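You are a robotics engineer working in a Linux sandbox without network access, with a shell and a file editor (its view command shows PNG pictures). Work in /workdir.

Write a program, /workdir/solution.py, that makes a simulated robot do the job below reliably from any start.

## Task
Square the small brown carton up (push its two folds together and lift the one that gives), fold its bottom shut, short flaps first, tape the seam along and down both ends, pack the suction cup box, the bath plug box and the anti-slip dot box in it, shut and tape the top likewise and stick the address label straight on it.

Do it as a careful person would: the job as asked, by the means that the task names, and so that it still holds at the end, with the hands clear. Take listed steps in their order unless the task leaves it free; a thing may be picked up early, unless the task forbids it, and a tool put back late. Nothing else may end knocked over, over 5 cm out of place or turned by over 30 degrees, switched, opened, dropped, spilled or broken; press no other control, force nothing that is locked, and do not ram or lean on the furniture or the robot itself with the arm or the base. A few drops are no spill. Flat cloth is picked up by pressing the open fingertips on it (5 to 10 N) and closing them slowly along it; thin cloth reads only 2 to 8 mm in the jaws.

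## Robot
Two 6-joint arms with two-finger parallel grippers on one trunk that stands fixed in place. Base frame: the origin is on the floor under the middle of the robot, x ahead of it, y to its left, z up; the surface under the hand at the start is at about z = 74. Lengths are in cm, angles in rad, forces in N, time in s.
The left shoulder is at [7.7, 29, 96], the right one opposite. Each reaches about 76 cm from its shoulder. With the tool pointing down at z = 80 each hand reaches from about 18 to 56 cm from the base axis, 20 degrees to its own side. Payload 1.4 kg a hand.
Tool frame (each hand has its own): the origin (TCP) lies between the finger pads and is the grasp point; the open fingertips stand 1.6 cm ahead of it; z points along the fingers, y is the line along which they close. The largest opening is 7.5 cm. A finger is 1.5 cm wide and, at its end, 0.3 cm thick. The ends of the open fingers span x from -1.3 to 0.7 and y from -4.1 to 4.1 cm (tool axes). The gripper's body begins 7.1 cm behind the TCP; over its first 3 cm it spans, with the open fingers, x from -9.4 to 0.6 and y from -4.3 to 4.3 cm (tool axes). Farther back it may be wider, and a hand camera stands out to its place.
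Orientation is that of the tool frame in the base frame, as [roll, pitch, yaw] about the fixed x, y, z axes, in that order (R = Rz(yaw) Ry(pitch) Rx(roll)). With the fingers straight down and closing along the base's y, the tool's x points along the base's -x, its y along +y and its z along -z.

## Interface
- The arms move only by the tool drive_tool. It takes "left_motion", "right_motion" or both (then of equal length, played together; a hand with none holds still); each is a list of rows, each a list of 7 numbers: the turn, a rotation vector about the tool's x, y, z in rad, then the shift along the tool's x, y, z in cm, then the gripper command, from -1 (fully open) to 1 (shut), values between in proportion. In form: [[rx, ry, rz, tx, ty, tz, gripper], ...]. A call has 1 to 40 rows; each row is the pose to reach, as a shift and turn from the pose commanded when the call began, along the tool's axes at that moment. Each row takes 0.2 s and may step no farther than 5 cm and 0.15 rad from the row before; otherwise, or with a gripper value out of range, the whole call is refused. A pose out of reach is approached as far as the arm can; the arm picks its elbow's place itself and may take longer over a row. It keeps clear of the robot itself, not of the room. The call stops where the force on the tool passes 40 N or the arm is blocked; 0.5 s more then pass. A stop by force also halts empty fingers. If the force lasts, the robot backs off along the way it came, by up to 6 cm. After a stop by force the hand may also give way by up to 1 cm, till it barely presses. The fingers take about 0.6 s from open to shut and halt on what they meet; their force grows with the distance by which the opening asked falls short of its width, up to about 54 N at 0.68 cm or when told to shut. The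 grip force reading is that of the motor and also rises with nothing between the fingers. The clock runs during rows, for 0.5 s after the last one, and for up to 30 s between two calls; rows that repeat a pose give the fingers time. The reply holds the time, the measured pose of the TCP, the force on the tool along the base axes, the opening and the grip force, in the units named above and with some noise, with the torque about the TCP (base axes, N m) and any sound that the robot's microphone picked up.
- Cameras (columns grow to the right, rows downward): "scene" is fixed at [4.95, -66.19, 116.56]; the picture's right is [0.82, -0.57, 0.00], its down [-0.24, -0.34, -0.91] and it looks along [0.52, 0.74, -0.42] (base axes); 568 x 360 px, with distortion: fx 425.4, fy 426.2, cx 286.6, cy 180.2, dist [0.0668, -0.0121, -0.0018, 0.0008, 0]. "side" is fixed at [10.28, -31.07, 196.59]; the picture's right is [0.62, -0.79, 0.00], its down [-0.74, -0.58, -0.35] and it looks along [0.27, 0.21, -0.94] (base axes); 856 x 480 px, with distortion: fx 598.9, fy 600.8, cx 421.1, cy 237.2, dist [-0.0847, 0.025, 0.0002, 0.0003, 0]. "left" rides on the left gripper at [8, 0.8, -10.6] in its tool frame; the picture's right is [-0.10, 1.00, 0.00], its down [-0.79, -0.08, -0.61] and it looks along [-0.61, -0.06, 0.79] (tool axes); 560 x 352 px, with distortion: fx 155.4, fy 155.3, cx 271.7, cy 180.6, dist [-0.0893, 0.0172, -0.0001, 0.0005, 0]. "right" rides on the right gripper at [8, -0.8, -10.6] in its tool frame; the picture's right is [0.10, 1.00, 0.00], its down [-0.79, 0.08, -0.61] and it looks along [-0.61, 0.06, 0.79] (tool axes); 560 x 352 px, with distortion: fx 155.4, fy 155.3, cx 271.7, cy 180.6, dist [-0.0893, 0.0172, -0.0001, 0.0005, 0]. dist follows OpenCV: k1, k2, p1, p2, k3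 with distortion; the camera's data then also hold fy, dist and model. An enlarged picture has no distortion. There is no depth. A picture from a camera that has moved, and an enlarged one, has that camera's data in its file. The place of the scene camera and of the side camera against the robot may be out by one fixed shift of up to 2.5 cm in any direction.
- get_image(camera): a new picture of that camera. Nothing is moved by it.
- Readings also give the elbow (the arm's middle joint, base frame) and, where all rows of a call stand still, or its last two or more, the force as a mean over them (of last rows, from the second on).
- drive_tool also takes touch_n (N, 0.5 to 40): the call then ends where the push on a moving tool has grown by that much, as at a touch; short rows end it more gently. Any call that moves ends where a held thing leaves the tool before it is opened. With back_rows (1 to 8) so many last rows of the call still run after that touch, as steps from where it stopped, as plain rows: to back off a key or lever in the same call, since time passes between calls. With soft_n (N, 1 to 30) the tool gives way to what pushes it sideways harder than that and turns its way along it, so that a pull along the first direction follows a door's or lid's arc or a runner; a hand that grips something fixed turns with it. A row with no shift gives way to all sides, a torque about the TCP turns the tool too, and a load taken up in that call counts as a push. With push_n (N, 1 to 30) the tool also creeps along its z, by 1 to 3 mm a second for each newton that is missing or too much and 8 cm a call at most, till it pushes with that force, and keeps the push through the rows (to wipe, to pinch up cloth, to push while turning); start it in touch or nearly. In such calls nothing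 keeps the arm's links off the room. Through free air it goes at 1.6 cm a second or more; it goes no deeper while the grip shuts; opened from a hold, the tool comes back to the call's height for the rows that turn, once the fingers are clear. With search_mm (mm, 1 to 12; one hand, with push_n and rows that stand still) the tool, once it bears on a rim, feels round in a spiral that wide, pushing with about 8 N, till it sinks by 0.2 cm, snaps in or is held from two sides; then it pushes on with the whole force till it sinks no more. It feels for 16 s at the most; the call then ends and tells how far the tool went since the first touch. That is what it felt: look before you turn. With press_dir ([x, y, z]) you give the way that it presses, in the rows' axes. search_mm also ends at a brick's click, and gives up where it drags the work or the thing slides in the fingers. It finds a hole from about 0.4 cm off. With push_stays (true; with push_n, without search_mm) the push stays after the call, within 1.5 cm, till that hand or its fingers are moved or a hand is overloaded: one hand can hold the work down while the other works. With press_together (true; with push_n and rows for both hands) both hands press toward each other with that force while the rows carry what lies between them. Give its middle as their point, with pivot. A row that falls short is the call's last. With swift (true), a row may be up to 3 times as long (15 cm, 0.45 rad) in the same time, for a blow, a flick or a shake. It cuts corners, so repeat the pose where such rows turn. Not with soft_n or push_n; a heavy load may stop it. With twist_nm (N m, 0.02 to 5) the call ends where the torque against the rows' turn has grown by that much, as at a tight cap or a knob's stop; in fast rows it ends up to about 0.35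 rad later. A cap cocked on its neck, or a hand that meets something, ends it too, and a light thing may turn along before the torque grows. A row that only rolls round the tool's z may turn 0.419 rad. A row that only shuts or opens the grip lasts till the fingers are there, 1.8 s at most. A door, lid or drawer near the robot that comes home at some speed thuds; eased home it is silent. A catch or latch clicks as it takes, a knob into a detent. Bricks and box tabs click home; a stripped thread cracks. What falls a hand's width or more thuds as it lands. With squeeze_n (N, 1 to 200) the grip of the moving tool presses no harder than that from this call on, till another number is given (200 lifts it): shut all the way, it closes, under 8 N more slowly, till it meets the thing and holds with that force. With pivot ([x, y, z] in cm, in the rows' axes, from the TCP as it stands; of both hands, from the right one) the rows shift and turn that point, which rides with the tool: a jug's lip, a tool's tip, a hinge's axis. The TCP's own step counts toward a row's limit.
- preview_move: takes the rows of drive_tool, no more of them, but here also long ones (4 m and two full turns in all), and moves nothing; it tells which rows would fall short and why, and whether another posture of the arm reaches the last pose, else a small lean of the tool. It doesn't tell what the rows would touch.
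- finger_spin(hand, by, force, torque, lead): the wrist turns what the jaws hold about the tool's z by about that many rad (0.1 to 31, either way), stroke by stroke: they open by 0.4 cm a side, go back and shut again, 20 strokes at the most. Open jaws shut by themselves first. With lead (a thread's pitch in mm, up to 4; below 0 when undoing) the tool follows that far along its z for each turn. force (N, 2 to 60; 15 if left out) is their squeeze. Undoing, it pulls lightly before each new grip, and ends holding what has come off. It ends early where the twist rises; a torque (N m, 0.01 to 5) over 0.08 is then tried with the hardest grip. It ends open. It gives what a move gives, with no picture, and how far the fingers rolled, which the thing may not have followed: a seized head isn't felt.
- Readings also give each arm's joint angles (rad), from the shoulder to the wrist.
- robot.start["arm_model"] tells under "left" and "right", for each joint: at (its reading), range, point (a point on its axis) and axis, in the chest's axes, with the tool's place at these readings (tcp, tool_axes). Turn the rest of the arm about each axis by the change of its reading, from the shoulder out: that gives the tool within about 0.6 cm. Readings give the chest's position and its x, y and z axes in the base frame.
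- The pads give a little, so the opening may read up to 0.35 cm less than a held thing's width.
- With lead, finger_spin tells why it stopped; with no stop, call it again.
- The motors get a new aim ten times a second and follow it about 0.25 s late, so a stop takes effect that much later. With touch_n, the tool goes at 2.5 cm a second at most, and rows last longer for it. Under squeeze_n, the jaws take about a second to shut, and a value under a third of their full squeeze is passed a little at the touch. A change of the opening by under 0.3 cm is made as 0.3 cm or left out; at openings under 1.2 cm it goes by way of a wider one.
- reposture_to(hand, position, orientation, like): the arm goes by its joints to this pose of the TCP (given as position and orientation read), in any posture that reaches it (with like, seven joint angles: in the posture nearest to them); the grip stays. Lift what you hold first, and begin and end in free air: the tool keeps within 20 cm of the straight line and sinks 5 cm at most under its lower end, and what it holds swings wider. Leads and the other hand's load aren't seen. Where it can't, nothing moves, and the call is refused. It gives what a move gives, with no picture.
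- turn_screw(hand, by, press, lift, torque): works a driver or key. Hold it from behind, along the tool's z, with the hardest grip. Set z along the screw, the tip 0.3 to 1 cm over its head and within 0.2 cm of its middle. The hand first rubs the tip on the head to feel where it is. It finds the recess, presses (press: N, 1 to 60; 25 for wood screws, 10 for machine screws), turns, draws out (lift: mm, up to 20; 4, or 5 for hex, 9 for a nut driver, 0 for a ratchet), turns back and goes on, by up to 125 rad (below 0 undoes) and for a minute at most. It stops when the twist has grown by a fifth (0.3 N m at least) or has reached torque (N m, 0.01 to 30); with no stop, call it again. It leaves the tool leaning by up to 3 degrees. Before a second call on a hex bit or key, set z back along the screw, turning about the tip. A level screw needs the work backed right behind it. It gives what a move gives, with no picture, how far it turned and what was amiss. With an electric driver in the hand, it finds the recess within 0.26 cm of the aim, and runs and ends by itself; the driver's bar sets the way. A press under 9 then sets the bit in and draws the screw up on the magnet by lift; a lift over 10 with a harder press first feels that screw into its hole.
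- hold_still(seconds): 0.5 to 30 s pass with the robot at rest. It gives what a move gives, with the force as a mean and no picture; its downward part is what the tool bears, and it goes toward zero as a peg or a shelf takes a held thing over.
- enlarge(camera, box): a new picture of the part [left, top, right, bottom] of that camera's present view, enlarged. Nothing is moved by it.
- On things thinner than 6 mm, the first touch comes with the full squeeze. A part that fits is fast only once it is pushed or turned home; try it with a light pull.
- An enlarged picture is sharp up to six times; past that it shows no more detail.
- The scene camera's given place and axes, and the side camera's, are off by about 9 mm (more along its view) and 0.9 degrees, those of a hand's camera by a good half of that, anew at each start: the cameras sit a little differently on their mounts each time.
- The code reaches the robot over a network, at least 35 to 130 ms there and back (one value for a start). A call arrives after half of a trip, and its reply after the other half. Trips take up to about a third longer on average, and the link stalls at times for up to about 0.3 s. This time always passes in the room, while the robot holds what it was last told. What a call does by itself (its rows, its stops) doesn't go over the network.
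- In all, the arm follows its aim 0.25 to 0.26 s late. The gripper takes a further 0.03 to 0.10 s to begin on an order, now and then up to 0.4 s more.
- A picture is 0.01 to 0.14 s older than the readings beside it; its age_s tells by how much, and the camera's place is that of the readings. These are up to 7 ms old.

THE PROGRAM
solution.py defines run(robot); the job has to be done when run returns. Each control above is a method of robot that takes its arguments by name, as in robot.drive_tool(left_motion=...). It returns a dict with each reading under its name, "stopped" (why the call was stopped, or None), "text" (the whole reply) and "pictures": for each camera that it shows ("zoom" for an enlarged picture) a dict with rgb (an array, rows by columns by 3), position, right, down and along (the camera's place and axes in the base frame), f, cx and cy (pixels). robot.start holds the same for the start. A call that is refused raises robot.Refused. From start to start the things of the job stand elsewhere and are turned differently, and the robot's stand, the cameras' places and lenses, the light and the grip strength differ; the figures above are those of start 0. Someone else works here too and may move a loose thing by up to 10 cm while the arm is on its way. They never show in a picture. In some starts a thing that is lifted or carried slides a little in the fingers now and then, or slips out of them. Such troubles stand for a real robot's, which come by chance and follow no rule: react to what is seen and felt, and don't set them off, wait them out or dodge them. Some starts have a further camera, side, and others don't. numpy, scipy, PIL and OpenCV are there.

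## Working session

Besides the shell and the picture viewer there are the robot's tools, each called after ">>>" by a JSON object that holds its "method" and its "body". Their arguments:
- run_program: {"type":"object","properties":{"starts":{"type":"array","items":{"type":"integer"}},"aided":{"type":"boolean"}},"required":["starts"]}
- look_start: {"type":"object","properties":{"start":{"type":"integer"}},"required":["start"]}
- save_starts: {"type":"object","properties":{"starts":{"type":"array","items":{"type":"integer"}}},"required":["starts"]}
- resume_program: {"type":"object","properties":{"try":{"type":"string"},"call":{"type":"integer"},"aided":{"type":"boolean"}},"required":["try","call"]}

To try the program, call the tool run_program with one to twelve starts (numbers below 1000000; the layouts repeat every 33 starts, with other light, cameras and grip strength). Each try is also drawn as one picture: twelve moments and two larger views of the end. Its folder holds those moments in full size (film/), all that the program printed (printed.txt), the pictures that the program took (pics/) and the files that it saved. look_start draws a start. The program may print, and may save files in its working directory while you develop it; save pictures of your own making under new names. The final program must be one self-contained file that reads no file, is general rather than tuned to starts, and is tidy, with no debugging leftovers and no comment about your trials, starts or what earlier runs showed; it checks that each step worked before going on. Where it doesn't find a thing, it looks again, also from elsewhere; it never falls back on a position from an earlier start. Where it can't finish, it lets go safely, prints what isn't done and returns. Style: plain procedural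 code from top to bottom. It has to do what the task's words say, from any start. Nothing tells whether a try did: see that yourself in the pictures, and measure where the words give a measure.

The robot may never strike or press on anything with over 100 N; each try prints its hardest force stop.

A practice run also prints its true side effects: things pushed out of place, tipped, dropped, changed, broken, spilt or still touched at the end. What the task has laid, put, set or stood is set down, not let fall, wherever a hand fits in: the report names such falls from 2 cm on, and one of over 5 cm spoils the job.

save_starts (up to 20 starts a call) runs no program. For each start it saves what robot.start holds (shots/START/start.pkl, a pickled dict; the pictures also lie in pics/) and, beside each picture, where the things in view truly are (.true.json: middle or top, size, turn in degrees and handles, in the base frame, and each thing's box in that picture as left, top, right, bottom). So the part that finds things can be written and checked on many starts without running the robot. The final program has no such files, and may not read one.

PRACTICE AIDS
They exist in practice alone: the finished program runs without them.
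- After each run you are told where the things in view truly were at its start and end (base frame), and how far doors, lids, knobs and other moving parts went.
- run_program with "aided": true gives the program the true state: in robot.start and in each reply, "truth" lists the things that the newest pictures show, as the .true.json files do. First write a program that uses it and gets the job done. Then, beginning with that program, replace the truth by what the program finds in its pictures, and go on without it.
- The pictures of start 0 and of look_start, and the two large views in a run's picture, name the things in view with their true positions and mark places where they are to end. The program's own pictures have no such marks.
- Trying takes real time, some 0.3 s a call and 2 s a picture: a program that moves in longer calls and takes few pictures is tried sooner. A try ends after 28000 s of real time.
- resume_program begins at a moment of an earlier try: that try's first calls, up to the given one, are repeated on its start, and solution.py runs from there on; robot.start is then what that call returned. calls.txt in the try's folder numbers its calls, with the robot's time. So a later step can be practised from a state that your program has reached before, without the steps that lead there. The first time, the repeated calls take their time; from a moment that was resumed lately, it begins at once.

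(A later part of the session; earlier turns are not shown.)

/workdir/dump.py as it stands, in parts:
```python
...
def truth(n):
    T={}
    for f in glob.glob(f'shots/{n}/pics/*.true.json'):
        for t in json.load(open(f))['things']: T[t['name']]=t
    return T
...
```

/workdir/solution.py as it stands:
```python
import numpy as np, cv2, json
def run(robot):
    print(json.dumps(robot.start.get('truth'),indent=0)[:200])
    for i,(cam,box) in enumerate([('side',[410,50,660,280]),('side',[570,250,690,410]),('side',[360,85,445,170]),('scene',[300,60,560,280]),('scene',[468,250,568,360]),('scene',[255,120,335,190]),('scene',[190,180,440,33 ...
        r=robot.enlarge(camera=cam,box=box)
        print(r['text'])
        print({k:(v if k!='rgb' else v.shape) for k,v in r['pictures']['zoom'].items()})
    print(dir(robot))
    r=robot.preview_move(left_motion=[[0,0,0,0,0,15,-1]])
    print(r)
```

```bash
cd /workdir; ls runs/003_start0 runs/003_start0/*; cat runs/003_start0/calls.txt | cut -c1-200; grep -v "^{'time" runs/003_start0/printed.txt | cut -c1-600 | tail -32; tail -1 runs/003_start0/printed.txt | cut -c1-800
```

```text
runs/003_start0/calls.txt
runs/003_start0/film.png
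runs/003_start0/printed.txt
runs/003_start0/solution.py

runs/003_start0:
calls.txt
film
film.png
pics
printed.txt
solution.py

runs/003_start0/film:
00_0s.png
01_0s.png
02_0s.png
03_0s.png
04_0s.png
05_0s.png
06_2s.png
07_2s.png
08_2s.png
09_2s.png
10_2s.png
11_2s.png

runs/003_start0/pics:
000_left.json
000_left.png
000_right.json
000_right.png
000_scene.json
000_scene.png
000_side.json
000_side.png
001_zoom.json
001_zoom.png
002_zoom.json
002_zoom.png
003_zoom.json
003_zoom.png
004_zoom.json
004_zoom.png
005_zoom.json
005_zoom.png
006_zoom.json
006_zoom.png
007_zoom.json
007_zoom.png
008_zoom.json
008_zoom.png
009_zoom.json
009_zoom.png
1 0.1 s enlarge
2 0.4 s enlarge
3 0.5 s enlarge
4 0.7 s enlarge
5 0.9 s enlarge
6 1.0 s enlarge
7 1.2 s enlarge
8 1.6 s enlarge
9 1.8 s enlarge
10 2.0 s preview_move
],
"yaw": -61.0,
"tilt": 0,
"foot_top_z": [
74.0,
77.6
]
},
{
"name": "small brown carton inside",
"top": [
39.8
2.05 times; it has an f, cx and cy of its own
{'position': array([ 10.28, -31.07, 196.59]), 'right': array([ 0.6153, -0.7883,  0.    ]), 'down': array([-0.7392, -0.577 , -0.3474]), 'along': array([ 0.2739,  0.2138, -0.9377]), 'f': 1227.2, 'cx': 189.5, 'cy': 390.4, 'age_s': 0.041, 'rgb': (479, 856, 3)}
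2.93 times; it has an f, cx and cy of its own
{'position': array([ 10.28, -31.07, 196.59]), 'right': array([ 0.6153, -0.7883,  0.    ]), 'down': array([-0.7392, -0.577 , -0.3474]), 'along': array([ 0.2739,  0.2138, -0.9377]), 'f': 1755.8, 'cx': -194.6, 'cy': -37.6, 'age_s': 0.1, 'rgb': (479, 856, 3)}
5.59 times; it has an f, cx and cy of its own
{'position': array([ 10.28, -31.07, 196.59]), 'right': array([ 0.6153, -0.7883,  0.    ]), 'down': array([-0.7392, -0.577 , -0.3474]), 'along': array([ 0.2739,  0.2138, -0.9377]), 'f': 3350.0, 'cx': 532.7, 'cy': 854.1, 'age_s': 0.049, 'rgb': (479, 856, 3)}
1.64 times; it has an f, cx and cy of its own
{'position': array([  4.95, -66.19, 116.56]), 'right': array([ 0.8205, -0.5716,  0.    ]), 'down': array([-0.2396, -0.344 , -0.9079]), 'along': array([ 0.5189,  0.7449, -0.4193]), 'f': 695.7, 'cx': 102.7, 'cy': 194.7, 'age_s': 0.07, 'rgb': (357, 568, 3)}
3.31 times; it has an f, cx and cy of its own
{'position': array([  4.95, -66.19, 116.56]), 'right': array([ 0.8205, -0.5716,  0.    ]), 'down': array([-0.2396, -0.344 , -0.9079]), 'along': array([ 0.5189,  0.7449, -0.4193]), 'f': 1409.5, 'cx': -374.6, 'cy': -225.9, 'age_s': 0.049, 'rgb': (357, 568, 3)}
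5.13 times; it has an f, cx and cy of its own
{'position': array([  4.95, -66.19, 116.56]), 'right': array([ 0.8205, -0.5716,  0.    ]), 'down': array([-0.2396, -0.344 , -0.9079]), 'along': array([ 0.5189,  0.7449, -0.4193]), 'f': 2182.3, 'cx': 240.9, 'cy': 307.3, 'age_s': 0.056, 'rgb': (357, 568, 3)}
2.29 times; it has an f, cx and cy of its own
{'position': array([  4.95, -66.19, 116.56]), 'right': array([ 0.8205, -0.5716,  0.    ]), 'down': array([-0.2396, -0.344 , -0.9079]), 'along': array([ 0.5189,  0.7449, -0.4193]), 'f': 973.0, 'cx': 220.3, 'cy': 3.3, 'age_s': 0.092, 'rgb': (357, 568, 3)}
2.38 times; it has an f, cx and cy of its own
{'position': array([ 10.28, -31.07, 196.59]), 'right': array([ 0.6153, -0.7883,  0.    ]), 'down': array([-0.7392, -0.577 , -0.3474]), 'along': array([ 0.2739,  0.2138, -0.9377]), 'f': 1427.1, 'cx': 304.1, 'cy': 136.6, 'age_s': 0.074, 'rgb': (479, 856, 3)}
6.73 times; it has an f, cx and cy of its own
{'position': array([ 10.28, -31.07, 196.59]), 'right': array([ 0.6153, -0.7883,  0.    ]), 'down': array([-0.7392, -0.577 , -0.3474]), 'along': array([ 0.2739,  0.2138, -0.9377]), 'f': 4032.1, 'cx': -1134.7, 'cy': -120.8, 'age_s': 0.037, 'rgb': (479, 856, 3)}
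['Refused', '__class__', '__copy__', '__deepcopy__', '__delattr__', '__dict__', '__dir__', '__doc__', '__eq__', '__firstlineno__', '__format__', '__ge__', '__getattr__', '__getattribute__', '__getstate__', '__gt__', '__hash__', '__init__', '__init_subclass__', '__le__', '__lt__', '__module__', '__ne__', '__new__', '__reduce__', '__reduce_ex__', '__repr__', '__setattr__', '__sizeof__', '__static_attributes__', '__str__', '__subclasshook__', '__weakref__', '_answer', '_n', 'start']
{'stopped': None, 'text': 'every row is in reach', 'every row is in reach': '', 'truth': [{'name': 'suction cup box', 'centre': [30.2, 14.2, 75.8], 'size': [10.0, 5.2, 3.6], 'yaw': -61.0, 'tilt': 0, 'foot_top_z': [74.0, 77.6]}, {'name': 'small brown carton inside', 'top': [39.8, -7.0, 81.8], 'size': [20.8, 13.8], 'yaw': -87.0}, {'name': 'bath plug box', 'centre': [47.3, 17.1, 75.5], 'size': [7.5, 5.5, 3.0], 'yaw': 116.0, 'tilt': 0, 'foot_top_z': [74.0, 77.0]}, {'name': 'anti-slip dot box', 'centre': [32.8, 26.1, 75.3], 'size': [13.0, 4.5, 2.6], 'yaw': 164.0, 'tilt': 0, 'foot_top_z': [74.0, 76.
{'stopped': None, 'text': 'every row is in reach', 'every row is in reach': '', 'truth': [{'name': 'suction cup box', 'centre': [30.2, 14.2, 75.8], 'size': [10.0, 5.2, 3.6], 'yaw': -61.0, 'tilt': 0, 'foot_top_z': [74.0, 77.6]}, {'name': 'small brown carton inside', 'top': [39.8, -7.0, 81.8], 'size': [20.8, 13.8], 'yaw': -87.0}, {'name': 'bath plug box', 'centre': [47.3, 17.1, 75.5], 'size': [7.5, 5.5, 3.0], 'yaw': 116.0, 'tilt': 0, 'foot_top_z': [74.0, 77.0]}, {'name': 'anti-slip dot box', 'centre': [32.8, 26.1, 75.3], 'size': [13.0, 4.5, 2.6], 'yaw': 164.0, 'tilt': 0, 'foot_top_z': [74.0, 76.6]}, {'name': 'address label', 'centre': [60.8, 14.3, 81.5], 'size': [6.0, 10.0, 0.0], 'yaw': -78.0, 'tilt': 0, 'foot_top_z':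 [81.4, 81.6]}, {'name': 'small brown carton left bottom flap', 'centre': [
```

View /workdir/runs/003_start0/pics/001_zoom.png

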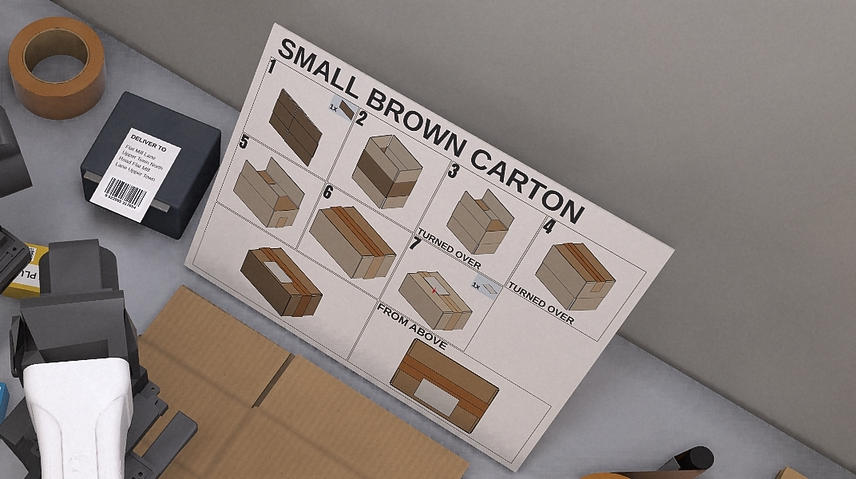

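View /workdir/runs/003_start0/pics/002_zoom.png

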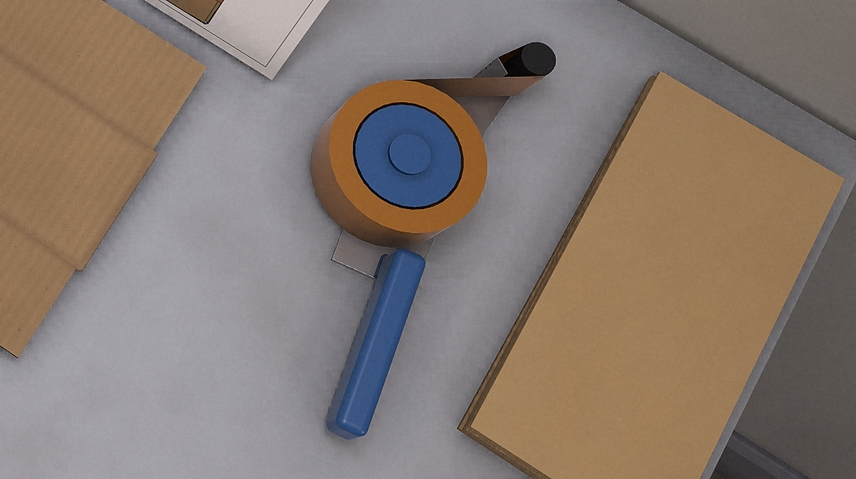

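View /workdir/runs/003_start0/pics/003_zoom.png

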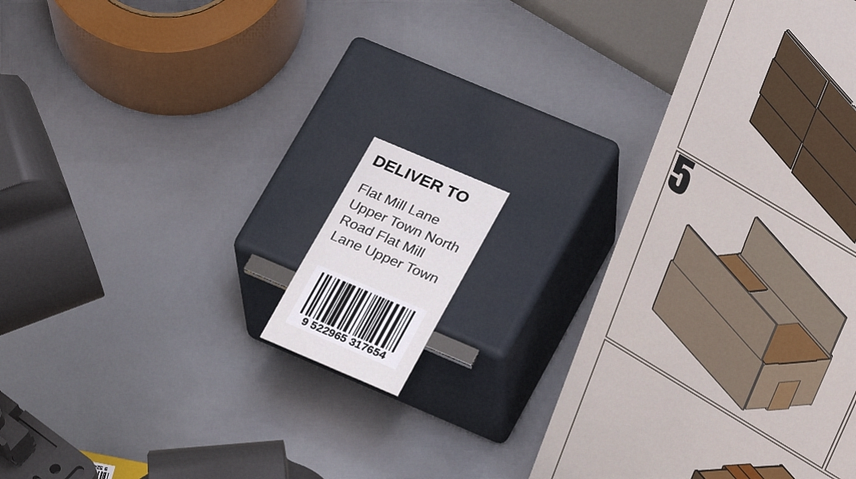

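View /workdir/runs/003_start0/pics/007_zoom.png

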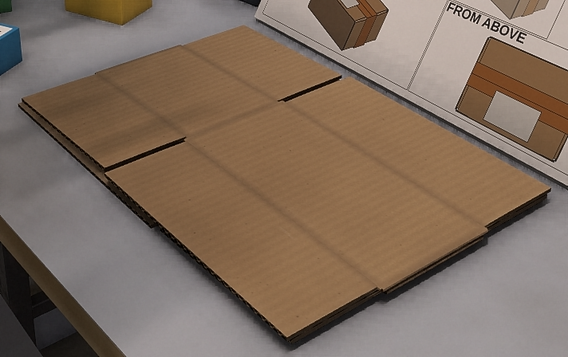

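View /workdir/runs/003_start0/pics/009_zoom.png

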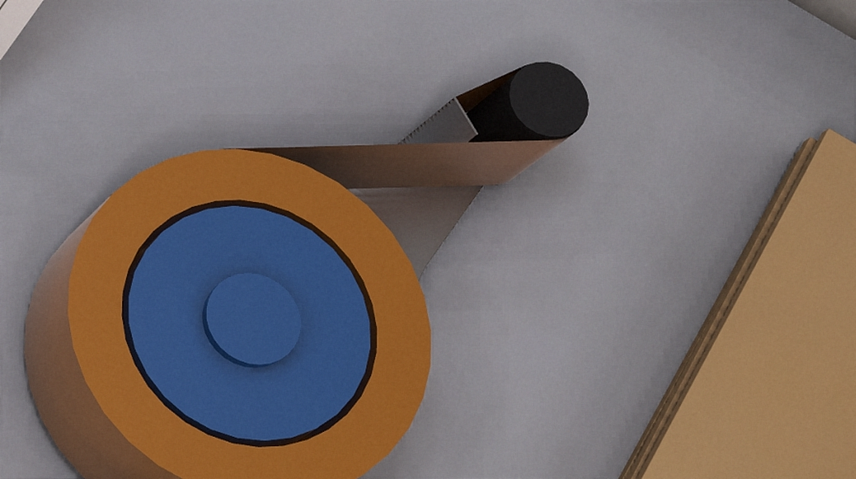

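View /workdir/runs/003_start0/film.png

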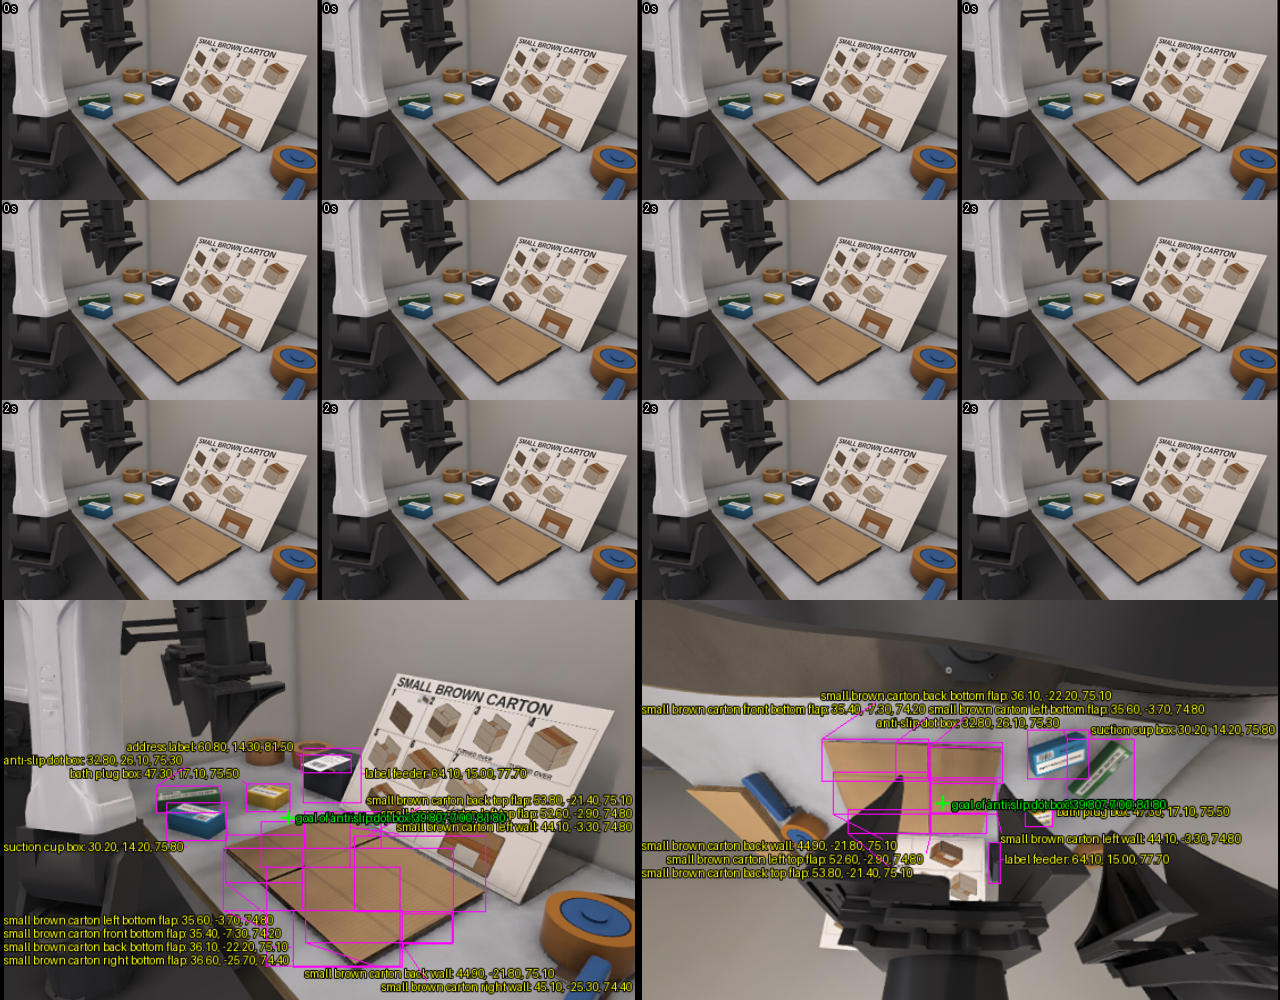

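```bash
cd /workdir; pip list 2>/dev/null | head -40; python3 -c "
import pickle,numpy as np
np.set_printoptions(precision=3,suppress=True)
for n in (0,1,5,11):
  s=pickle.load(open(f'shots/{n}/start.pkl','rb'))
  for h in ('left','right'):
    m=s['arm_model'][h]
    P=np.array(m['point']);A=np.array(m['axis']);q=np.array(m['at']);t=np.array(m['tcp']);R=np.array(m['tool_axes']).T
    # wrist centre
    a,b=A[5],A[6]; x=np.linalg.lstsq(np.c_[a,-b],P[6]-P[5],rcond=None)[0]; W=P[5]+a*x[0]
    up=P[3]-P[1]; fo=P[4]-P[3]; l4=W-P[4]
    rad=np.cross(A[1],[0,0,1])
    el=lambda v:np.arctan2(v[2],v@rad)
    print(n,h,q,'W in tool',R.T@(W-t),'L',np.linalg.norm(up).round(2),np.linalg.norm(fo).round(2),np.linalg.norm(l4).round(2),'sh',P[0],((P[1]-P[0])@rad).round(2),'az',np.arctan2(rad[1],rad[0]).round(4),'e1',(el(up)+q[1]).round(4),'e2',(el(fo)+q[1]+q[3]).round(4),'e3',(el(l4)+q[1]+q[3]+q[4]).round(4),'lat',(l4@A[1]).round(2), s['chest position'],s['chest axes'][0])
"

```

```text
0 left [0.523 0.246 0.    1.499 1.42  1.583 0.52 ] W in tool [ -4.405  -0.002 -16.63 ] L 26.39 25.22 7.4 sh [ 6.   30.   -4.09] 2.0 az -0.5233 e1 1.5709 e2 1.8112 e3 1.5714 lat 0.0 [0.01, -0.0, 96.01] [1.0, -0.0004, 0.0]
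0 right [0.744 0.238 0.    1.5   1.391 1.561 0.74 ] W in tool [ -4.4    -0.006 -16.624] L 26.4 25.23 7.41 sh [  6.   -30.    -4.09] 2.0 az 0.7441 e1 1.5707 e2 1.8113 e3 1.5698 lat -0.0 [0.01, -0.0, 96.01] [1.0, -0.0004, 0.0]
1 left [ 0.053 -0.059  0.     1.78   1.411  1.582  0.053] W in tool [ -4.406   0.006 -16.632] L 26.4 25.22 7.4 sh [ 6.   30.   -4.09] 2.0 az -0.0532 e1 1.5708 e2 1.8113 e3 1.5712 lat 0.0 [0.0, -0.0, 95.99] [1.0, 0.0, 0.0]
1 right [0.867 0.483 0.    1.311 1.336 1.561 0.863] W in tool [ -4.398   0.003 -16.633] L 26.4 25.23 7.4 sh [  6.   -30.    -4.09] 2.0 az 0.8668 e1 1.5707 e2 1.8112 e3 1.5708 lat -0.0 [0.0, -0.0, 95.99] [1.0, 0.0, 0.0]
5 left [-1.026  0.009  0.     1.732  1.39   1.587 -1.022] W in tool [ -4.395   0.001 -16.636] L 26.4 25.22 7.39 sh [ 6.   30.   -4.09] 2.0 az 1.0255 e1 1.5709 e2 1.8108 e3 1.5708 lat 0.0 [0.0, 0.0, 96.0] [1.0, -0.0001, 0.0]
5 right [0.863 0.479 0.    1.319 1.328 1.556 0.858] W in tool [ -4.4    -0.007 -16.629] L 26.4 25.22 7.4 sh [  6.   -30.    -4.09] 2.0 az 0.8633 e1 1.5707 e2 1.8111 e3 1.5704 lat -0.01 [0.0, 0.0, 96.0] [1.0, -0.0001, 0.0]
11 left [-0.382  0.117  0.     1.813  1.214  1.581 -0.378] W in tool [ -4.393  -0.004 -16.626] L 26.4 25.23 7.4 sh [ 6.   30.   -4.09] 2.0 az 0.3823 e1 1.5711 e2 1.8108 e3 1.5702 lat -0.01 [0.01, -0.01, 95.99] [1.0, -0.0001, 0.0]
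11 right [0.244 0.181 0.    1.724 1.23  1.557 0.241] W in tool [ -4.403   0.007 -16.631] L 26.4 25.23 7.41 sh [  6.   -30.    -4.09] 2.0 az 0.2441 e1 1.5709 e2 1.811 e3 1.5709 lat 0.0 [0.01, -0.01, 95.99] [1.0, -0.0001, 0.0]
```

```bash
mkdir -p /workdir/src /workdir/exp; cd /workdir; cat > src/00_base.py <<'E'
"""Erect, tape, pack, shut and label a small carton with two arms."""
import math

import cv2
import numpy as np
from scipy.optimize import least_squares
from scipy.spatial.transform import Rotation

HANDS = ("left", "right")
OPEN, SHUT = -1.0, 1.0
UP = np.array([0.0, 0.0, 1.0])
S = {}  # all that is known about the robot and the room in this run


class Failed(Exception):
    """A step could not be done."""


# ---------------------------------------------------------------- geometry

def vec(*values):
    return np.array(values, float)


def unit(v):
    v = np.asarray(v, float)
    return v / np.linalg.norm(v)


def cross(a, b):
    return np.array([a[1] * b[2] - a[2] * b[1], a[2] * b[0] - a[0] * b[2], a[0] * b[1] - a[1] * b[0]])


def wrap(angle, period=360.0):
    return (angle + period / 2) % period - period / 2


def turn(axis, degrees):
    """Rotation matrix about an axis."""
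    return cv2.Rodrigues(unit(axis) * math.radians(degrees))[0]


def rotvec(R):
    return Rotation.from_matrix(R).as_rotvec()


def frame(R=None, p=(0, 0, 0)):
    T = np.eye(4)
    if R is not None:
        T[:3, :3] = R
    T[:3, 3] = p
    return T


def inv(T):
    return frame(T[:3, :3].T, -T[:3, :3].T @ T[:3, 3])


def at(T, points):
    return np.asarray(points, float) @ T[:3, :3].T + T[:3, 3]


def shifted(T, by):
    return frame(T[:3, :3], T[:3, 3] + by)


def turned(T, point, axis, degrees):
    R = turn(axis, degrees)
    return frame(R @ T[:3, :3], point + R @ (T[:3, 3] - point))


def blend(A, B, t):
    R = A[:3, :3] @ cv2.Rodrigues(rotvec(A[:3, :3].T @ B[:3, :3]) * t)[0]
    return frame(R, A[:3, 3] + t * (B[:3, 3] - A[:3, 3]))


def apart(A, B):
    """Distance in cm and angle in rad between two poses."""
    c = (np.trace(A[:3, :3].T @ B[:3, :3]) - 1) / 2
    return np.linalg.norm(A[:3, 3] - B[:3, 3]), math.acos(min(1.0, max(-1.0, c)))


def tool(point, z, x, local=(0, 0, 0)):
    """Tool pose with the fingers along z, its x axis toward x and the tool's point `local` at `point`."""
    z = unit(z)
    x = unit(np.asarray(x, float) - z * (z @ np.asarray(x, float)))
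    R = np.column_stack([x, cross(z, x), z])
    return frame(R, np.asarray(point, float) - R @ np.asarray(local, float))


# ---------------------------------------------------------------- the arms

ARM_BASE = {"left": vec(6, 30, 96), "right": vec(6, -30, 96)}
UPPER_ARM, FOREARM, WRIST_LINK = 26.4, 25.23, 7.4
WRIST = vec(-4.4, 0, -16.63)
JOINT_LOW = vec(-2.55, -1.536, 0.035, -1.536, -1.536, -2.059)
JOINT_HIGH = vec(2.55, 2.059, 3.054, 1.536, 1.536, 2.059)


def joints(hand, T):
    """Joint angles (heading, shoulder, elbow, pitch, side tilt, roll) for a tool pose, or None."""
    w = T[:3, :3] @ WRIST + T[:3, 3] - ARM_BASE[hand]
    heading = math.atan2(w[1], w[0])
    out = vec(math.cos(heading), math.sin(heading), 0)
    side = vec(-out[1], out[0], 0)
    z = T[:3, 2]
    tilt = math.asin(min(1.0, max(-1.0, z @ side)))
    slope = math.atan2(z[2], z @ out)
    r = w @ out - 2.0 - WRIST_LINK * math.cos(slope)
    h = w[2] - WRIST_LINK * math.sin(slope)
    d = math.hypot(r, h)
    c = (d * d - UPPER_ARM ** 2 - FOREARM ** 2) / (2 * UPPER_ARM * FOREARM)
    if abs(c) > 1:
        return None
    bend = math.acos(c)
    rise = math.atan2(h, r) + math.atan2(FOREARM * math.sin(bend), UPPER_ARM + FOREARM * math.cos(bend))
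    shoulder = math.pi / 2 - rise
    elbow = 1.811 - shoulder - (rise - bend)
    pitch = wrap(math.pi / 2 - shoulder - elbow - slope, 2 * math.pi)
    x0 = out * math.sin(slope) - UP * math.cos(slope)
    roll = math.atan2(T[:3, 0] @ cross(z, x0), T[:3, 0] @ x0)
    return vec(heading, shoulder, elbow, pitch, tilt, roll)


def arm_chain(hand, q):
    """Tool pose and the points shoulder, elbow, pitch joint and wrist for joint angles."""
    out = vec(math.cos(q[0]), math.sin(q[0]), 0)
    side = vec(-out[1], out[0], 0)
    slopes = (math.pi / 2 - q[1], 1.811 - q[1] - q[2], math.pi / 2 - q[1] - q[2] - q[3])
    points = [ARM_BASE[hand] + 2.0 * out]
    for length, slope in zip((UPPER_ARM, FOREARM, WRIST_LINK), slopes):
        d = out * math.cos(slope) + UP * math.sin(slope)
        points.append(points[-1] + length * d)
    z = d * math.cos(q[4]) + side * math.sin(q[4])
    x0 = out * math.sin(slope) - UP * math.cos(slope)
    return tool(points[-1], z, x0 * math.cos(q[5]) + cross(z, x0) * math.sin(q[5]), WRIST), points


def slack(hand, T):
    """How far, in rad, the arm stays from its limits at a tool pose; negative when out of reach."""
    q = joints(hand, T)
    if q is None:
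        return -1.0
    return float(min((q - JOINT_LOW).min(), (JOINT_HIGH - q).min(), q[2] - 0.45))


def note(reply):
    """Keep the readings of a reply."""
    for hand in HANDS:
        if hand + "_position" in reply:
            R = Rotation.from_euler("xyz", reply[hand + "_orientation"]).as_matrix()
            S["pose"][hand] = frame(R, reply[hand + "_position"])
            S["force"][hand] = np.array(reply[hand + "_ft_force"], float)
            S["gap"][hand] = float(reply[hand + "_finger_gap"])
    return reply


def gap_command(cm):
    return 1.0 - 2.0 * min(max(cm, 0.0), 7.5) / 7.5


def line(A, B, cm=2.5, rad=0.11, least=1):
    """Poses from A (left out) to B in even steps."""
    d, a = apart(A, B)
    n = max(least, math.ceil(d / cm - 1e-6), math.ceil(a / rad - 1e-6))
    return [blend(A, B, (i + 1) / n) for i in range(n)]


def through(start, poses, cm=2.5, rad=0.11):
    path = []
    for T in poses:
        path += line(path[-1] if path else start, T, cm, rad)
    return path


def drive(robot, paths, grips=None, **options):
    """Play lists of tool poses, one a row, given in the base frame for one hand or both."""
    count = max(len(p) for p in paths.values())
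    S["grip"].update(grips or {})
    for first in range(0, count, 40):
        motions, ends = {}, {}
        for hand, path in paths.items():
            rows, back = [], inv(S["aim"][hand])
            for i in range(first, min(first + 40, count)):
                ends[hand] = path[min(i, len(path) - 1)]
                D = back @ ends[hand]
                rows.append([float(v) for v in (*rotvec(D[:3, :3]), *D[:3, 3], S["grip"][hand])])
            motions[hand + "_motion"] = rows
        reply = note(robot.drive_tool(**motions, **options))
        S["aim"].update(ends)
        if reply["stopped"]:
            for hand in paths:
                S["aim"][hand] = S["pose"][hand].copy()
            break
    return reply


def move(robot, hand, *poses, cm=2.5, rad=0.11, grip=None, **options):
    path = through(S["aim"][hand], poses, cm, rad)
    return drive(robot, {hand: path}, None if grip is None else {hand: grip}, **options)


def set_grip(robot, hand, value, rows=3, **options):
    return drive(robot, {hand: [S["aim"][hand]] * rows}, {hand: value}, **options)


def joint_path(hand, A, B, cm=4.0, rad=0.14):
    """Poses from A to B along a straight line in joint space."""
    a, b = joints(hand, A), joints(hand, B)
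    if a is None or b is None:
        raise Failed("a pose is out of the %s arm's reach" % hand)
    n = 1
    while True:
        path = [arm_chain(hand, a + (b - a) * (i + 1) / n)[0] for i in range(n)]
        steps = np.array([apart(P, Q) for P, Q in zip([A] + path, path)])
        worst = max(steps[:, 0].max() / cm, steps[:, 1].max() / rad)
        if worst <= 1:
            return path
        n = max(n + 1, int(n * worst))


def begin(robot):
    S.clear()
    S.update(pose={}, force={}, gap={}, grip={hand: OPEN for hand in HANDS})
    note(robot.start)
    S["aim"] = {hand: S["pose"][hand].copy() for hand in HANDS}
E
cat > dev.py <<'E'

# ======== DEV HARNESS ========
import pickle, os, time, sys, traceback
np.set_printoptions(precision=2, suppress=True, linewidth=200)
_LOG = []
_REC = []
def log(*a):
    _LOG.append(" ".join(("%.2f" % x) if isinstance(x, float) else str(x) for x in a))
class Dev:
    def __init__(self, robot, n=0):
        self.r = robot; self.n = n; self.start = robot.start; self.Refused = robot.Refused
        self.truth = {t["name"].replace("small brown carton ", ""): t for t in robot.start.get("truth", [])}
        self.t = robot.start.get("time", 0)
    def __getattr__(self, name):
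        f = getattr(self.r, name)
        def call(**kw):
            self.n += 1
            r = f(**kw)
            if "truth" in r:
                self.truth = {t["name"].replace("small brown carton ", ""): t for t in r["truth"]}
            self.t = r.get("time", self.t)
            _REC.append((self.n, name, {k: v for k, v in kw.items() if "motion" not in k}, {k: v for k, v in r.items() if k != "pictures"}, {h: S["aim"][h].copy() for h in S.get("aim", {})}))
            extra = [l for l in r["text"].split("\n") if l.split(":")[0] not in ("time", "chest position", "chest axes") and not l.startswith(("left_", "right_"))]
            if name not in ("enlarge", "get_image") and extra:
                log("   #%d" % self.n, name, " | ".join(extra)[:260])
            return r
        return call
def state(robot, tag="", hands=HANDS):
    out = "#%d t%.0f %s" % (robot.n, robot.t, tag)
    for h in hands:
        P, A = S["pose"][h], S["aim"][h]
        out += " %s p%s e%s a%.1f F%s g%.1f" % (h[0].upper(), P[:3, 3].round(1), (P[:3, 3] - A[:3, 3]).round(1), math.degrees(apart(P, A)[1]), S["force"][h].round(0).astype(int), S["gap"][h])
    log(out)
def angles(robot):
    T = robot.truth
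    g = lambda k: "%4.0f" % T[k]["now"] if k in T else "   ?"
    ins = T.get("inside", {})
    log("     wall", g("left wall"), g("right wall"), "| bot LRFB", *[g(s + " bottom flap") for s in ("left", "right", "front", "back")], "| top", *[g(s + " top flap") for s in ("left", "right", "front", "back")], "| in", ins.get("top"), ins.get("yaw"))
def dev_project(cam, P):
    d = np.atleast_2d(P) - cam["position"]
    z = d @ cam["along"]
    return np.c_[cam["f"] * (d @ cam["right"]) / z + cam["cx"], cam["f"] * (d @ cam["down"]) / z + cam["cy"]], z
def snap(robot, tag, centre=None, size=22, cams=("scene",)):
    for c in cams:
        if c in HANDS:
            pic = robot.get_image(camera=c)["pictures"][c]
        else:
            cam = S["dev_cams"].get(c)
            if cam is None: continue
            uv, z = dev_project(cam, centre if centre is not None else S["dev_centre"])
            r = cam["f"] * size / z[0]
            H, W = cam["shape"][:2]
            box = [max(0, uv[0, 0] - r), max(0, uv[0, 1] - r * .62), min(W, uv[0, 0] + r), min(H, uv[0, 1] + r * .62)]
            try:
                pic = robot.enlarge(camera=c, box=[int(b) for b in box])["pictures"]["zoom"]
            except robot.Refused as e:
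                log("snap refused", e); continue
        cv2.imwrite("s%03d_%s_%s.jpg" % (robot.n, tag, c), pic["rgb"][:, :, ::-1], [cv2.IMWRITE_JPEG_QUALITY, 92])
def checkpoint(robot, tag):
    pickle.dump((robot.n, S), open("ck_%s.pkl" % tag, "wb"))
    log("== checkpoint", tag, "call", robot.n)
def run(robot):
    t0 = time.time()
    if RESUME:
        n, old = pickle.loads(RESUME)
        S.clear(); S.update(old)
        robot = Dev(robot, n)
    else:
        begin(robot)
        S["dev_cams"] = {c: dict({k: v for k, v in p.items() if k != "rgb"}, shape=p["rgb"].shape) for c, p in robot.start["pictures"].items()}
        robot = Dev(robot)
    try:
        experiment(robot)
    except Exception:
        log(traceback.format_exc()[-900:])
    log("real time %.0f s, calls %d, sim %.0f s" % (time.time() - t0, robot.n, robot.t))
    open("log.txt", "w").write("\n".join(_LOG) + "\n")
    pickle.dump(_REC, open("rec.pkl", "wb"))
E
cat > b.py <<'E'
#!/usr/bin/env python3
# usage: b.py exp/NAME.py [RUNNO:CHECKPOINT]  -> builds solution.py for a dev run
import sys,glob,pickle
src="".join(open(f).read()+"\n\n" for f in sorted(glob.glob('/workdir/src/*.py')) if not f.endswith('99_main.py'))
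res='RESUME = None\n'
if len(sys.argv)>2:
    r,c=sys.argv[2].split(':'); d=glob.glob(f'/workdir/runs/{int(r):03d}_*')[0]
    b=open(f'{d}/ck_{c}.pkl','rb').read(); res=f'RESUME = {b!r}\n'
    print('resume try',d.split('/')[-1],'call',pickle.loads(b)[0])
code=src+open('/workdir/dev.py').read()+res+open(sys.argv[1]).read()
compile(code,'solution.py','exec')
open('/workdir/solution.py','w').write(code)
E
cat > m.py <<'E'
#!/usr/bin/env python3
# usage: m.py [RUNNO|-] [glob] [cols] [width] -> prints log, montage of snaps in v/m.jpg
import sys,glob,cv2,numpy as np,os
a=sys.argv[1:]+[None]*4
runs=sorted(glob.glob('/workdir/runs/*'),key=lambda d:int(os.path.basename(d).split('_')[0]))
d=runs[-1] if a[0] in (None,'-') else glob.glob(f'/workdir/runs/{int(a[0]):03d}_*')[0]
pats=(a[1] or '*').split(',')
fs=sorted({f for p in pats for f in glob.glob(f'{d}/s[0-9]*{p}*.jpg')}); cols=int(a[2] or 3); w=int(a[3] or 520); h=w*5//8
print(d,len(fs),'pictures')
if a[1] is None and os.path.exists(d+'/log.txt'): print(open(d+'/log.txt').read())
ims=[]
for f in fs:
    im=cv2.resize(cv2.imread(f),(w,h),interpolation=cv2.INTER_AREA); cv2.putText(im,os.path.basename(f)[1:-4],(4,14),0,.5,(0,255,255),1); ims.append(im)
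if ims:
    while len(ims)%cols: ims.append(np.zeros_like(ims[0]))
    cv2.imwrite('/workdir/v/m.jpg',np.vstack([np.hstack(ims[i:i+cols]) for i in range(0,len(ims),cols)]),[cv2.IMWRITE_JPEG_QUALITY,90])
E
chmod +x b.py m.py
python3 -c "
exec(open('src/00_base.py').read())
import pickle
np.set_printoptions(precision=3,suppress=True)
for n in (0,5):
  s=pickle.load(open(f'shots/{n}/start.pkl','rb'))
  class R: start=s
  begin(R)
  for h in HANDS:
    q=joints(h,S['pose'][h]); print(q,s[h+'_joint angles'],apart(arm_chain(h,q)[0],S['pose'][h]))
"
cat > exp/e1.py <<'E'
def experiment(robot):
    ins = robot.truth["inside"]
    S["dev_centre"] = vec(35, -10, 90)
    log(os.getcwd(), os.path.exists("/workdir/b.py"))
    state(robot, "start")
    t = time.time()
    r = move(robot, "left", shifted(S["aim"]["left"], vec(0, 15, 0))); state(robot, "L"); log(time.time() - t, list(r["pictures"]), r["text"])
    # show the gripper to the scene camera
    for i, x in enumerate([(-1, 0, 0), (-0.55, -0.83, 0), (-0.83, 0.55, 0)]):
        P = tool(vec(32, -25, 92), -UP, vec(*x))
        log(joints("right", P))
        move(robot, "right", P, grip=OPEN if i != 1 else SHUT); state(robot, "show", ["right"])
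        snap(robot, "g%d" % i, vec(32, -25, 98), 17)
        snap(robot, "g%d" % i, cams=["right"])
    # touch the table with the shut fingers
    P = tool(vec(38, -40, 80), -UP, vec(-1, 0, 0))
    move(robot, "right", P, grip=SHUT); state(robot, "above", ["right"])
    snap(robot, "above", vec(38, -40, 78), 10)
    r = move(robot, "right", shifted(P, vec(0, 0, -7)), cm=0.5, touch_n=4); state(robot, "touch", ["right"])
    snap(robot, "touch", vec(38, -40, 78), 10)
    set_grip(robot, "right", SHUT); state(robot, "still", ["right"])
    for k in range(4):
        move(robot, "right", shifted(S["aim"]["right"], vec(0, 0, -0.5))); state(robot, "deeper", ["right"])
    move(robot, "right", shifted(S["aim"]["right"], vec(0, 0, 8))); state(robot, "up", ["right"])
    for d in [(1, 0, 0), (1, 0, 0), (-1, 0, 0), (-1, 0, 0), (0, 1, 0), (0, 1, 0), (0, -1, 0), (0, -1, 0), (0, 0, -1), (0, 0, -1), (0, 0, 1), (0, 0, 1)]:
        move(robot, "right", shifted(S["aim"]["right"], vec(*d))); state(robot, str(d), ["right"])
E
./b.py exp/e1.py
```

```text
[-0.524  0.246  1.498  1.42   0.013 -0.52 ] [0.524, 0.246, 0.0, 1.499, 1.421, 1.583, 0.52] (np.float64(2.9134418374455476e-14), 0.0)
[0.744 0.239 1.5   1.392 0.011 0.74 ] [0.744, 0.239, 0.0, 1.501, 1.391, 1.56, 0.74] (np.float64(2.02730493912521e-14), 0.0)
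[1.024 0.009 1.732 1.39  0.017 1.021] [-1.026, 0.009, 0.0, 1.733, 1.389, 1.587, -1.023] (np.float64(7.105427357601002e-15), 0.0)
[0.863 0.478 1.321 1.327 0.016 0.857] [0.864, 0.48, 0.0, 1.319, 1.328, 1.557, 0.859] (np.float64(1.4235228361939208e-14), 0.0)
```

>>> {"method": "run_program", "body": {"starts": [0], "aided": true}}

```text
start 0: the program ran to its end; ended at 34 s after 32 calls; force stops 0; side effects: none; picture: runs/004_start0/film.png
truly, at the start (base frame, cm): suction cup box middle [30.2, 14.2, 75.8], turned -61.0 degrees; small brown carton inside top [39.8, -7.0, 81.8], turned -87.0 degrees; bath plug box middle [47.3, 17.1, 75.5], turned 116.0 degrees; anti-slip dot box middle [32.8, 26.1, 75.3], turned 164.0 degrees; address label middle [60.8, 14.3, 81.5], turned -78.0 degrees; small brown carton left bottom flap middle [35.6, -3.7, 74.8], turned to 0.0 degrees (shut 90.0, open 0.0); small brown carton front bottom flap middle [35.4, -7.3, 74.2], turned to 0.0 degrees (shut 90.0, open 0.0); small brown carton back bottom flap middle [36.1, -22.2, 75.1], turned to 0.0 degrees (shut 90.0, open 0.0); small brown carton left wall middle [44.1, -3.3, 74.8], turned to 2.0 degrees (shut 90.0, open 0.0); small brown carton right bottom flap middle [36.6, -25.7, 74.4], turned to -0.0 degrees (shut 90.0, open 0.0); small brown carton back wall middle [44.9, -21.8, 75.1], turned to 178.0 degrees (shut 90.0, open 0.0); small brown carton right wall middle [45.1, -25.3, 74.4], turned to 2.0 degrees (shut 90.0, open 0.0); small brown carton left top flap middle [52.6, -2.9, 74.8], turned to 0.0 degrees (shut 90.0, open 0.0); small brown carton front top flap middle [53.1, -6.4, 74.2], turned to 0.0 degrees (shut 90.0, open 0.0); small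 brown carton back top flap middle [53.8, -21.4, 75.1], turned to 0.0 degrees (shut 90.0, open 0.0); label feeder middle [64.1, 15.0, 77.7], turned -78.0 degrees
truly, at the end (base frame, cm): suction cup box middle [30.2, 14.2, 75.8], turned -61.0 degrees; small brown carton inside top [39.8, -7.0, 81.8], turned -87.0 degrees; bath plug box middle [47.3, 17.1, 75.5], turned 116.0 degrees; anti-slip dot box middle [32.8, 26.1, 75.3], turned 164.0 degrees; address label middle [60.8, 14.3, 81.5], turned -78.0 degrees; small brown carton right bottom flap middle [36.6, -25.7, 74.4], turned to -0.0 degrees (shut 90.0, open 0.0); small brown carton right wall middle [45.1, -25.3, 74.4], turned to 2.0 degrees (shut 90.0, open 0.0); small brown carton back bottom flap middle [36.1, -22.2, 75.1], turned to 0.0 degrees (shut 90.0, open 0.0); small brown carton back wall middle [44.9, -21.8, 75.1], turned to 178.0 degrees (shut 90.0, open 0.0); blue tape gun middle [56.2, -48.0, 76.9], turned 12.0 degrees; small brown carton back top flap middle [53.8, -21.4, 75.1], turned to 0.0 degrees (shut 90.0, open 0.0); small brown carton front bottom flap middle [35.4, -7.3, 74.2], turned to 0.0 degrees (shut 90.0, open 0.0); door lever middle [5.4, 51.3, 102.1], turned to -0.0 degrees (shut 0.0, open 40.0); wrapping paper stack middle [62.7, -65.6, 75.2], turned -87.0 degrees; small brown carton left bottom flap middle [35.6, -3.7, 74.8], turned to 0.0 degrees (shut 90.0, open 0.0); small brown carton front top flap middle [53.1, -6.4, 74.2], turned to 0.0 degrees (shut 90.0, open 0.0)
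truly, parts that move: small brown carton left bottom flap turns from 90 (shut) to 0 (open) degrees: 0 at the start, 0 to 0 on the way, 0 at the end; small brown carton front bottom flap turns from 90 (shut) to 0 (open) degrees: 0 at the start, 0 to 0 on the way, 0 at the end; small brown carton back bottom flap turns from 90 (shut) to 0 (open) degrees: 0 at the start, 0 to 0 on the way, 0 at the end; small brown carton left wall turns from 90 (shut) to 0 (open) degrees: 2 at the start, 2 to 2 on the way, 2 at the end; small brown carton right bottom flap turns from 90 (shut) to 0 (open) degrees: -0 at the start, -0 to -0 on the way, -0 at the end; small brown carton back wall turns from 90 (shut) to 0 (open) degrees: 178 at the start, 178 to 178 on the way, 178 at the end; small brown carton right wall turns from 90 (shut) to 0 (open) degrees: 2 at the start, 2 to 2 on the way, 2 at the end; small brown carton left top flap turns from 90 (shut) to 0 (open) degrees: 0 at the start, 0 to 0 on the way, 0 at the end
```

```bash
cd /workdir; ./m.py
```

```text
/workdir/runs/004_start0 8 pictures
/workdir/runs/004_start0 True
#0 t0 start L p[30.3 13.7 99.3] e[0. 0. 0.] a0.0 F[-1  1  0] g7.5 R p[26.3 -7.1 99.4] e[0. 0. 0.] a0.0 F[0 0 1] g7.5
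   #1 drive_tool left joints allow a turn about the tool's z of: [2.269, -2.094]
#1 t2 L L p[30.4 28.5 99.2] e[ 0.1 -0.2 -0.1] a0.8 F[0 0 1] g7.5 R p[26.3 -7.1 99.4] e[0. 0. 0.] a0.1 F[0 1 0] g7.5
0.98 [] time: 1.8
left_position: [30.4, 28.46, 99.21]
left_orientation: [3.124, -0.026, 3.141]
left_ft_force: [0.3, 0.0, 1.3]
left_wrist_torque: [-0.01, 0.04, 0.06]
left_finger_gap: 7.5
left_grip_force: 0.1
left_joint angles: [0.063, 0.086, 0.0, 1.693, 1.389, 1.587, 0.063]
left_elbow: [10.3, 29.71, 122.3]
right_position: [26.26, -7.07, 99.44]
right_orientation: [3.126, 0.001, -3.136]
right_ft_force: [-0.1, 0.6, -0.2]
right_wrist_torque: [-0.02, -0.01, 0.0]
right_finger_gap: 7.5
right_grip_force: 0.0
right_joint angles: [0.744, 0.239, 0.0, 1.501, 1.391, 1.56, 0.74]
right_elbow: [12.08, -24.4, 121.68]
left joints allow a turn about the tool's z of: [2.269, -2.094]
chest position: [0.01, -0.0, 96.01]
chest axes: [[1.0, 0.0, 0.0], [0.0, 1.0, 0.0], [0.0, 0.0, 1.0]]
[0.16 0.16 1.89 1.09 0.   0.16]
   #2 drive_tool right joints allow a turn about the tool's z of: [1.92, -2.269]
#2 t4 show R p[ 32.  -24.9  92.5] e[0.  0.1 0.5] a0.8 F[1 0 1] g7.5
[ 0.3   0.12  1.93  1.08  0.   -0.69]
   #5 drive_tool right joints allow a turn about the tool's z of: [2.967, -1.396]
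#5 t7 show R p[ 32.1 -25.   91.9] e[ 0.1 -0.  -0.1] a0.9 F[0 0 0] g0.0
[0.09 0.13 1.93 1.08 0.   0.67]
   #8 drive_tool right joints allow a turn about the tool's z of: [1.396, -2.967]
#8 t11 show R p[ 32.  -25.   91.9] e[ 0.   0.1 -0.1] a0.9 F[2 0 0] g7.5
   #11 drive_tool right joints allow a turn about the tool's z of: [2.443, -1.745]
#11 t14 above R p[ 37.8 -39.9  80.2] e[-0.2  0.1  0.2] a0.6 F[-3  1  0] g0.0
   #13 drive_tool right joints allow a turn about the tool's z of: [2.443, -1.745] | stopped in row 12 (right hand): the force on the tool changed by as much as was asked; the commanded pose now lies on the row's line, as far along as the tool got
#13 t17 touch R p[ 38.3 -40.   75.6] e[0. 0. 0.] a0.0 F[ 3 -1  0] g0.0
   #15 drive_tool right joints allow a turn about the tool's z of: [2.443, -1.745]
#15 t19 still R p[ 38.2 -40.1  75.6] e[-0.1 -0.1  0. ] a0.2 F[0 1 1] g0.0
   #16 drive_tool right joints allow a turn about the tool's z of: [2.443, -1.745]
#16 t20 deeper R p[ 38.3 -40.2  75.5] e[-0.1 -0.1  0.5] a0.2 F[-1 -1  4] g0.0
   #17 drive_tool right joints allow a turn about the tool's z of: [2.443, -1.745]
#17 t20 deeper R p[ 38.3 -40.1  75.5] e[-0.1 -0.1  0.9] a0.2 F[-1  0  5] g0.0
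   #18 drive_tool right joints allow a turn about the tool's z of: [2.443, -1.745]
#18 t21 deeper R p[ 38.2 -40.1  75.5] e[-0.1 -0.1  1.4] a0.2 F[-2  0  7] g0.0
   #19 drive_tool right joints allow a turn about the tool's z of: [2.443, -1.745]
#19 t22 deeper R p[ 38.3 -40.1  75.4] e[-0.1 -0.1  1.9] a0.2 F[-1  0 10] g0.0
   #20 drive_tool right joints allow a turn about the tool's z of: [2.443, -1.745]
#20 t24 up R p[ 37.8 -40.   80.9] e[-0.6  0.  -0.7] a1.1 F[ 1  0 -2] g0.0
   #21 drive_tool right joints allow a turn about the tool's z of: [2.443, -1.745]
#21 t25 (1, 0, 0) R p[ 39.2 -40.2  81.9] e[-0.1 -0.2  0.3] a0.6 F[-3  2  0] g0.0
   #22 drive_tool right joints allow a turn about the tool's z of: [2.443, -1.745]
#22 t25 (1, 0, 0) R p[ 40.1 -40.3  81.8] e[-0.3 -0.3  0.2] a0.5 F[-2  1  0] g0.0
   #23 drive_tool right joints allow a turn about the tool's z of: [2.443, -1.745]
#23 t26 (-1, 0, 0) R p[ 39.  -40.1  81.2] e[-0.4 -0.1 -0.4] a1.2 F[ 2  0 -1] g0.0
   #24 drive_tool right joints allow a turn about the tool's z of: [2.443, -1.745]
#24 t27 (-1, 0, 0) R p[ 37.9 -39.9  81.2] e[-0.5  0.1 -0.4] a1.5 F[ 3  0 -1] g0.0
   #25 drive_tool right joints allow a turn about the tool's z of: [2.443, -1.745]
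#25 t28 (0, 1, 0) R p[ 37.8 -39.2  81.2] e[-0.6 -0.2 -0.4] a1.4 F[ 2 -1  0] g0.0
   #26 drive_tool right joints allow a turn about the tool's z of: [2.269, -1.92]
#26 t29 (0, 1, 0) R p[ 37.9 -38.3  81.2] e[-0.5 -0.3 -0.4] a1.4 F[ 2 -1 -1] g0.0
   #27 drive_tool right joints allow a turn about the tool's z of: [2.443, -1.745]
#27 t30 (0, -1, 0) R p[ 37.7 -38.9  81.2] e[-0.7  0.1 -0.4] a1.4 F[0 0 0] g0.0
   #28 drive_tool right joints allow a turn about the tool's z of: [2.443, -1.745]
#28 t31 (0, -1, 0) R p[ 37.6 -39.9  81.3] e[-0.7  0.1 -0.3] a1.3 F[ 0 -1  0] g0.0
   #29 drive_tool right joints allow a turn about the tool's z of: [2.443, -1.745]
#29 t32 (0, 0, -1) R p[ 38.2 -40.1  81.1] e[-0.1 -0.1  0.5] a0.3 F[-1  0  0] g0.0
   #30 drive_tool right joints allow a turn about the tool's z of: [2.443, -1.745]
#30 t32 (0, 0, -1) R p[ 38.3 -40.1  80. ] e[-0.  -0.1  0.4] a0.3 F[0 1 1] g0.0
   #31 drive_tool right joints allow a turn about the tool's z of: [2.443, -1.745]
#31 t33 (0, 0, 1) R p[ 38.  -40.   80.2] e[-0.3 -0.  -0.4] a0.6 F[0 0 0] g0.0
   #32 drive_tool right joints allow a turn about the tool's z of: [2.443, -1.745]
#32 t34 (0, 0, 1) R p[ 37.7 -40.   80.7] e[-0.7  0.  -0.9] a1.6 F[ 0  1 -1] g0.0
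real time 22 s, calls 32, sim 34 s
```

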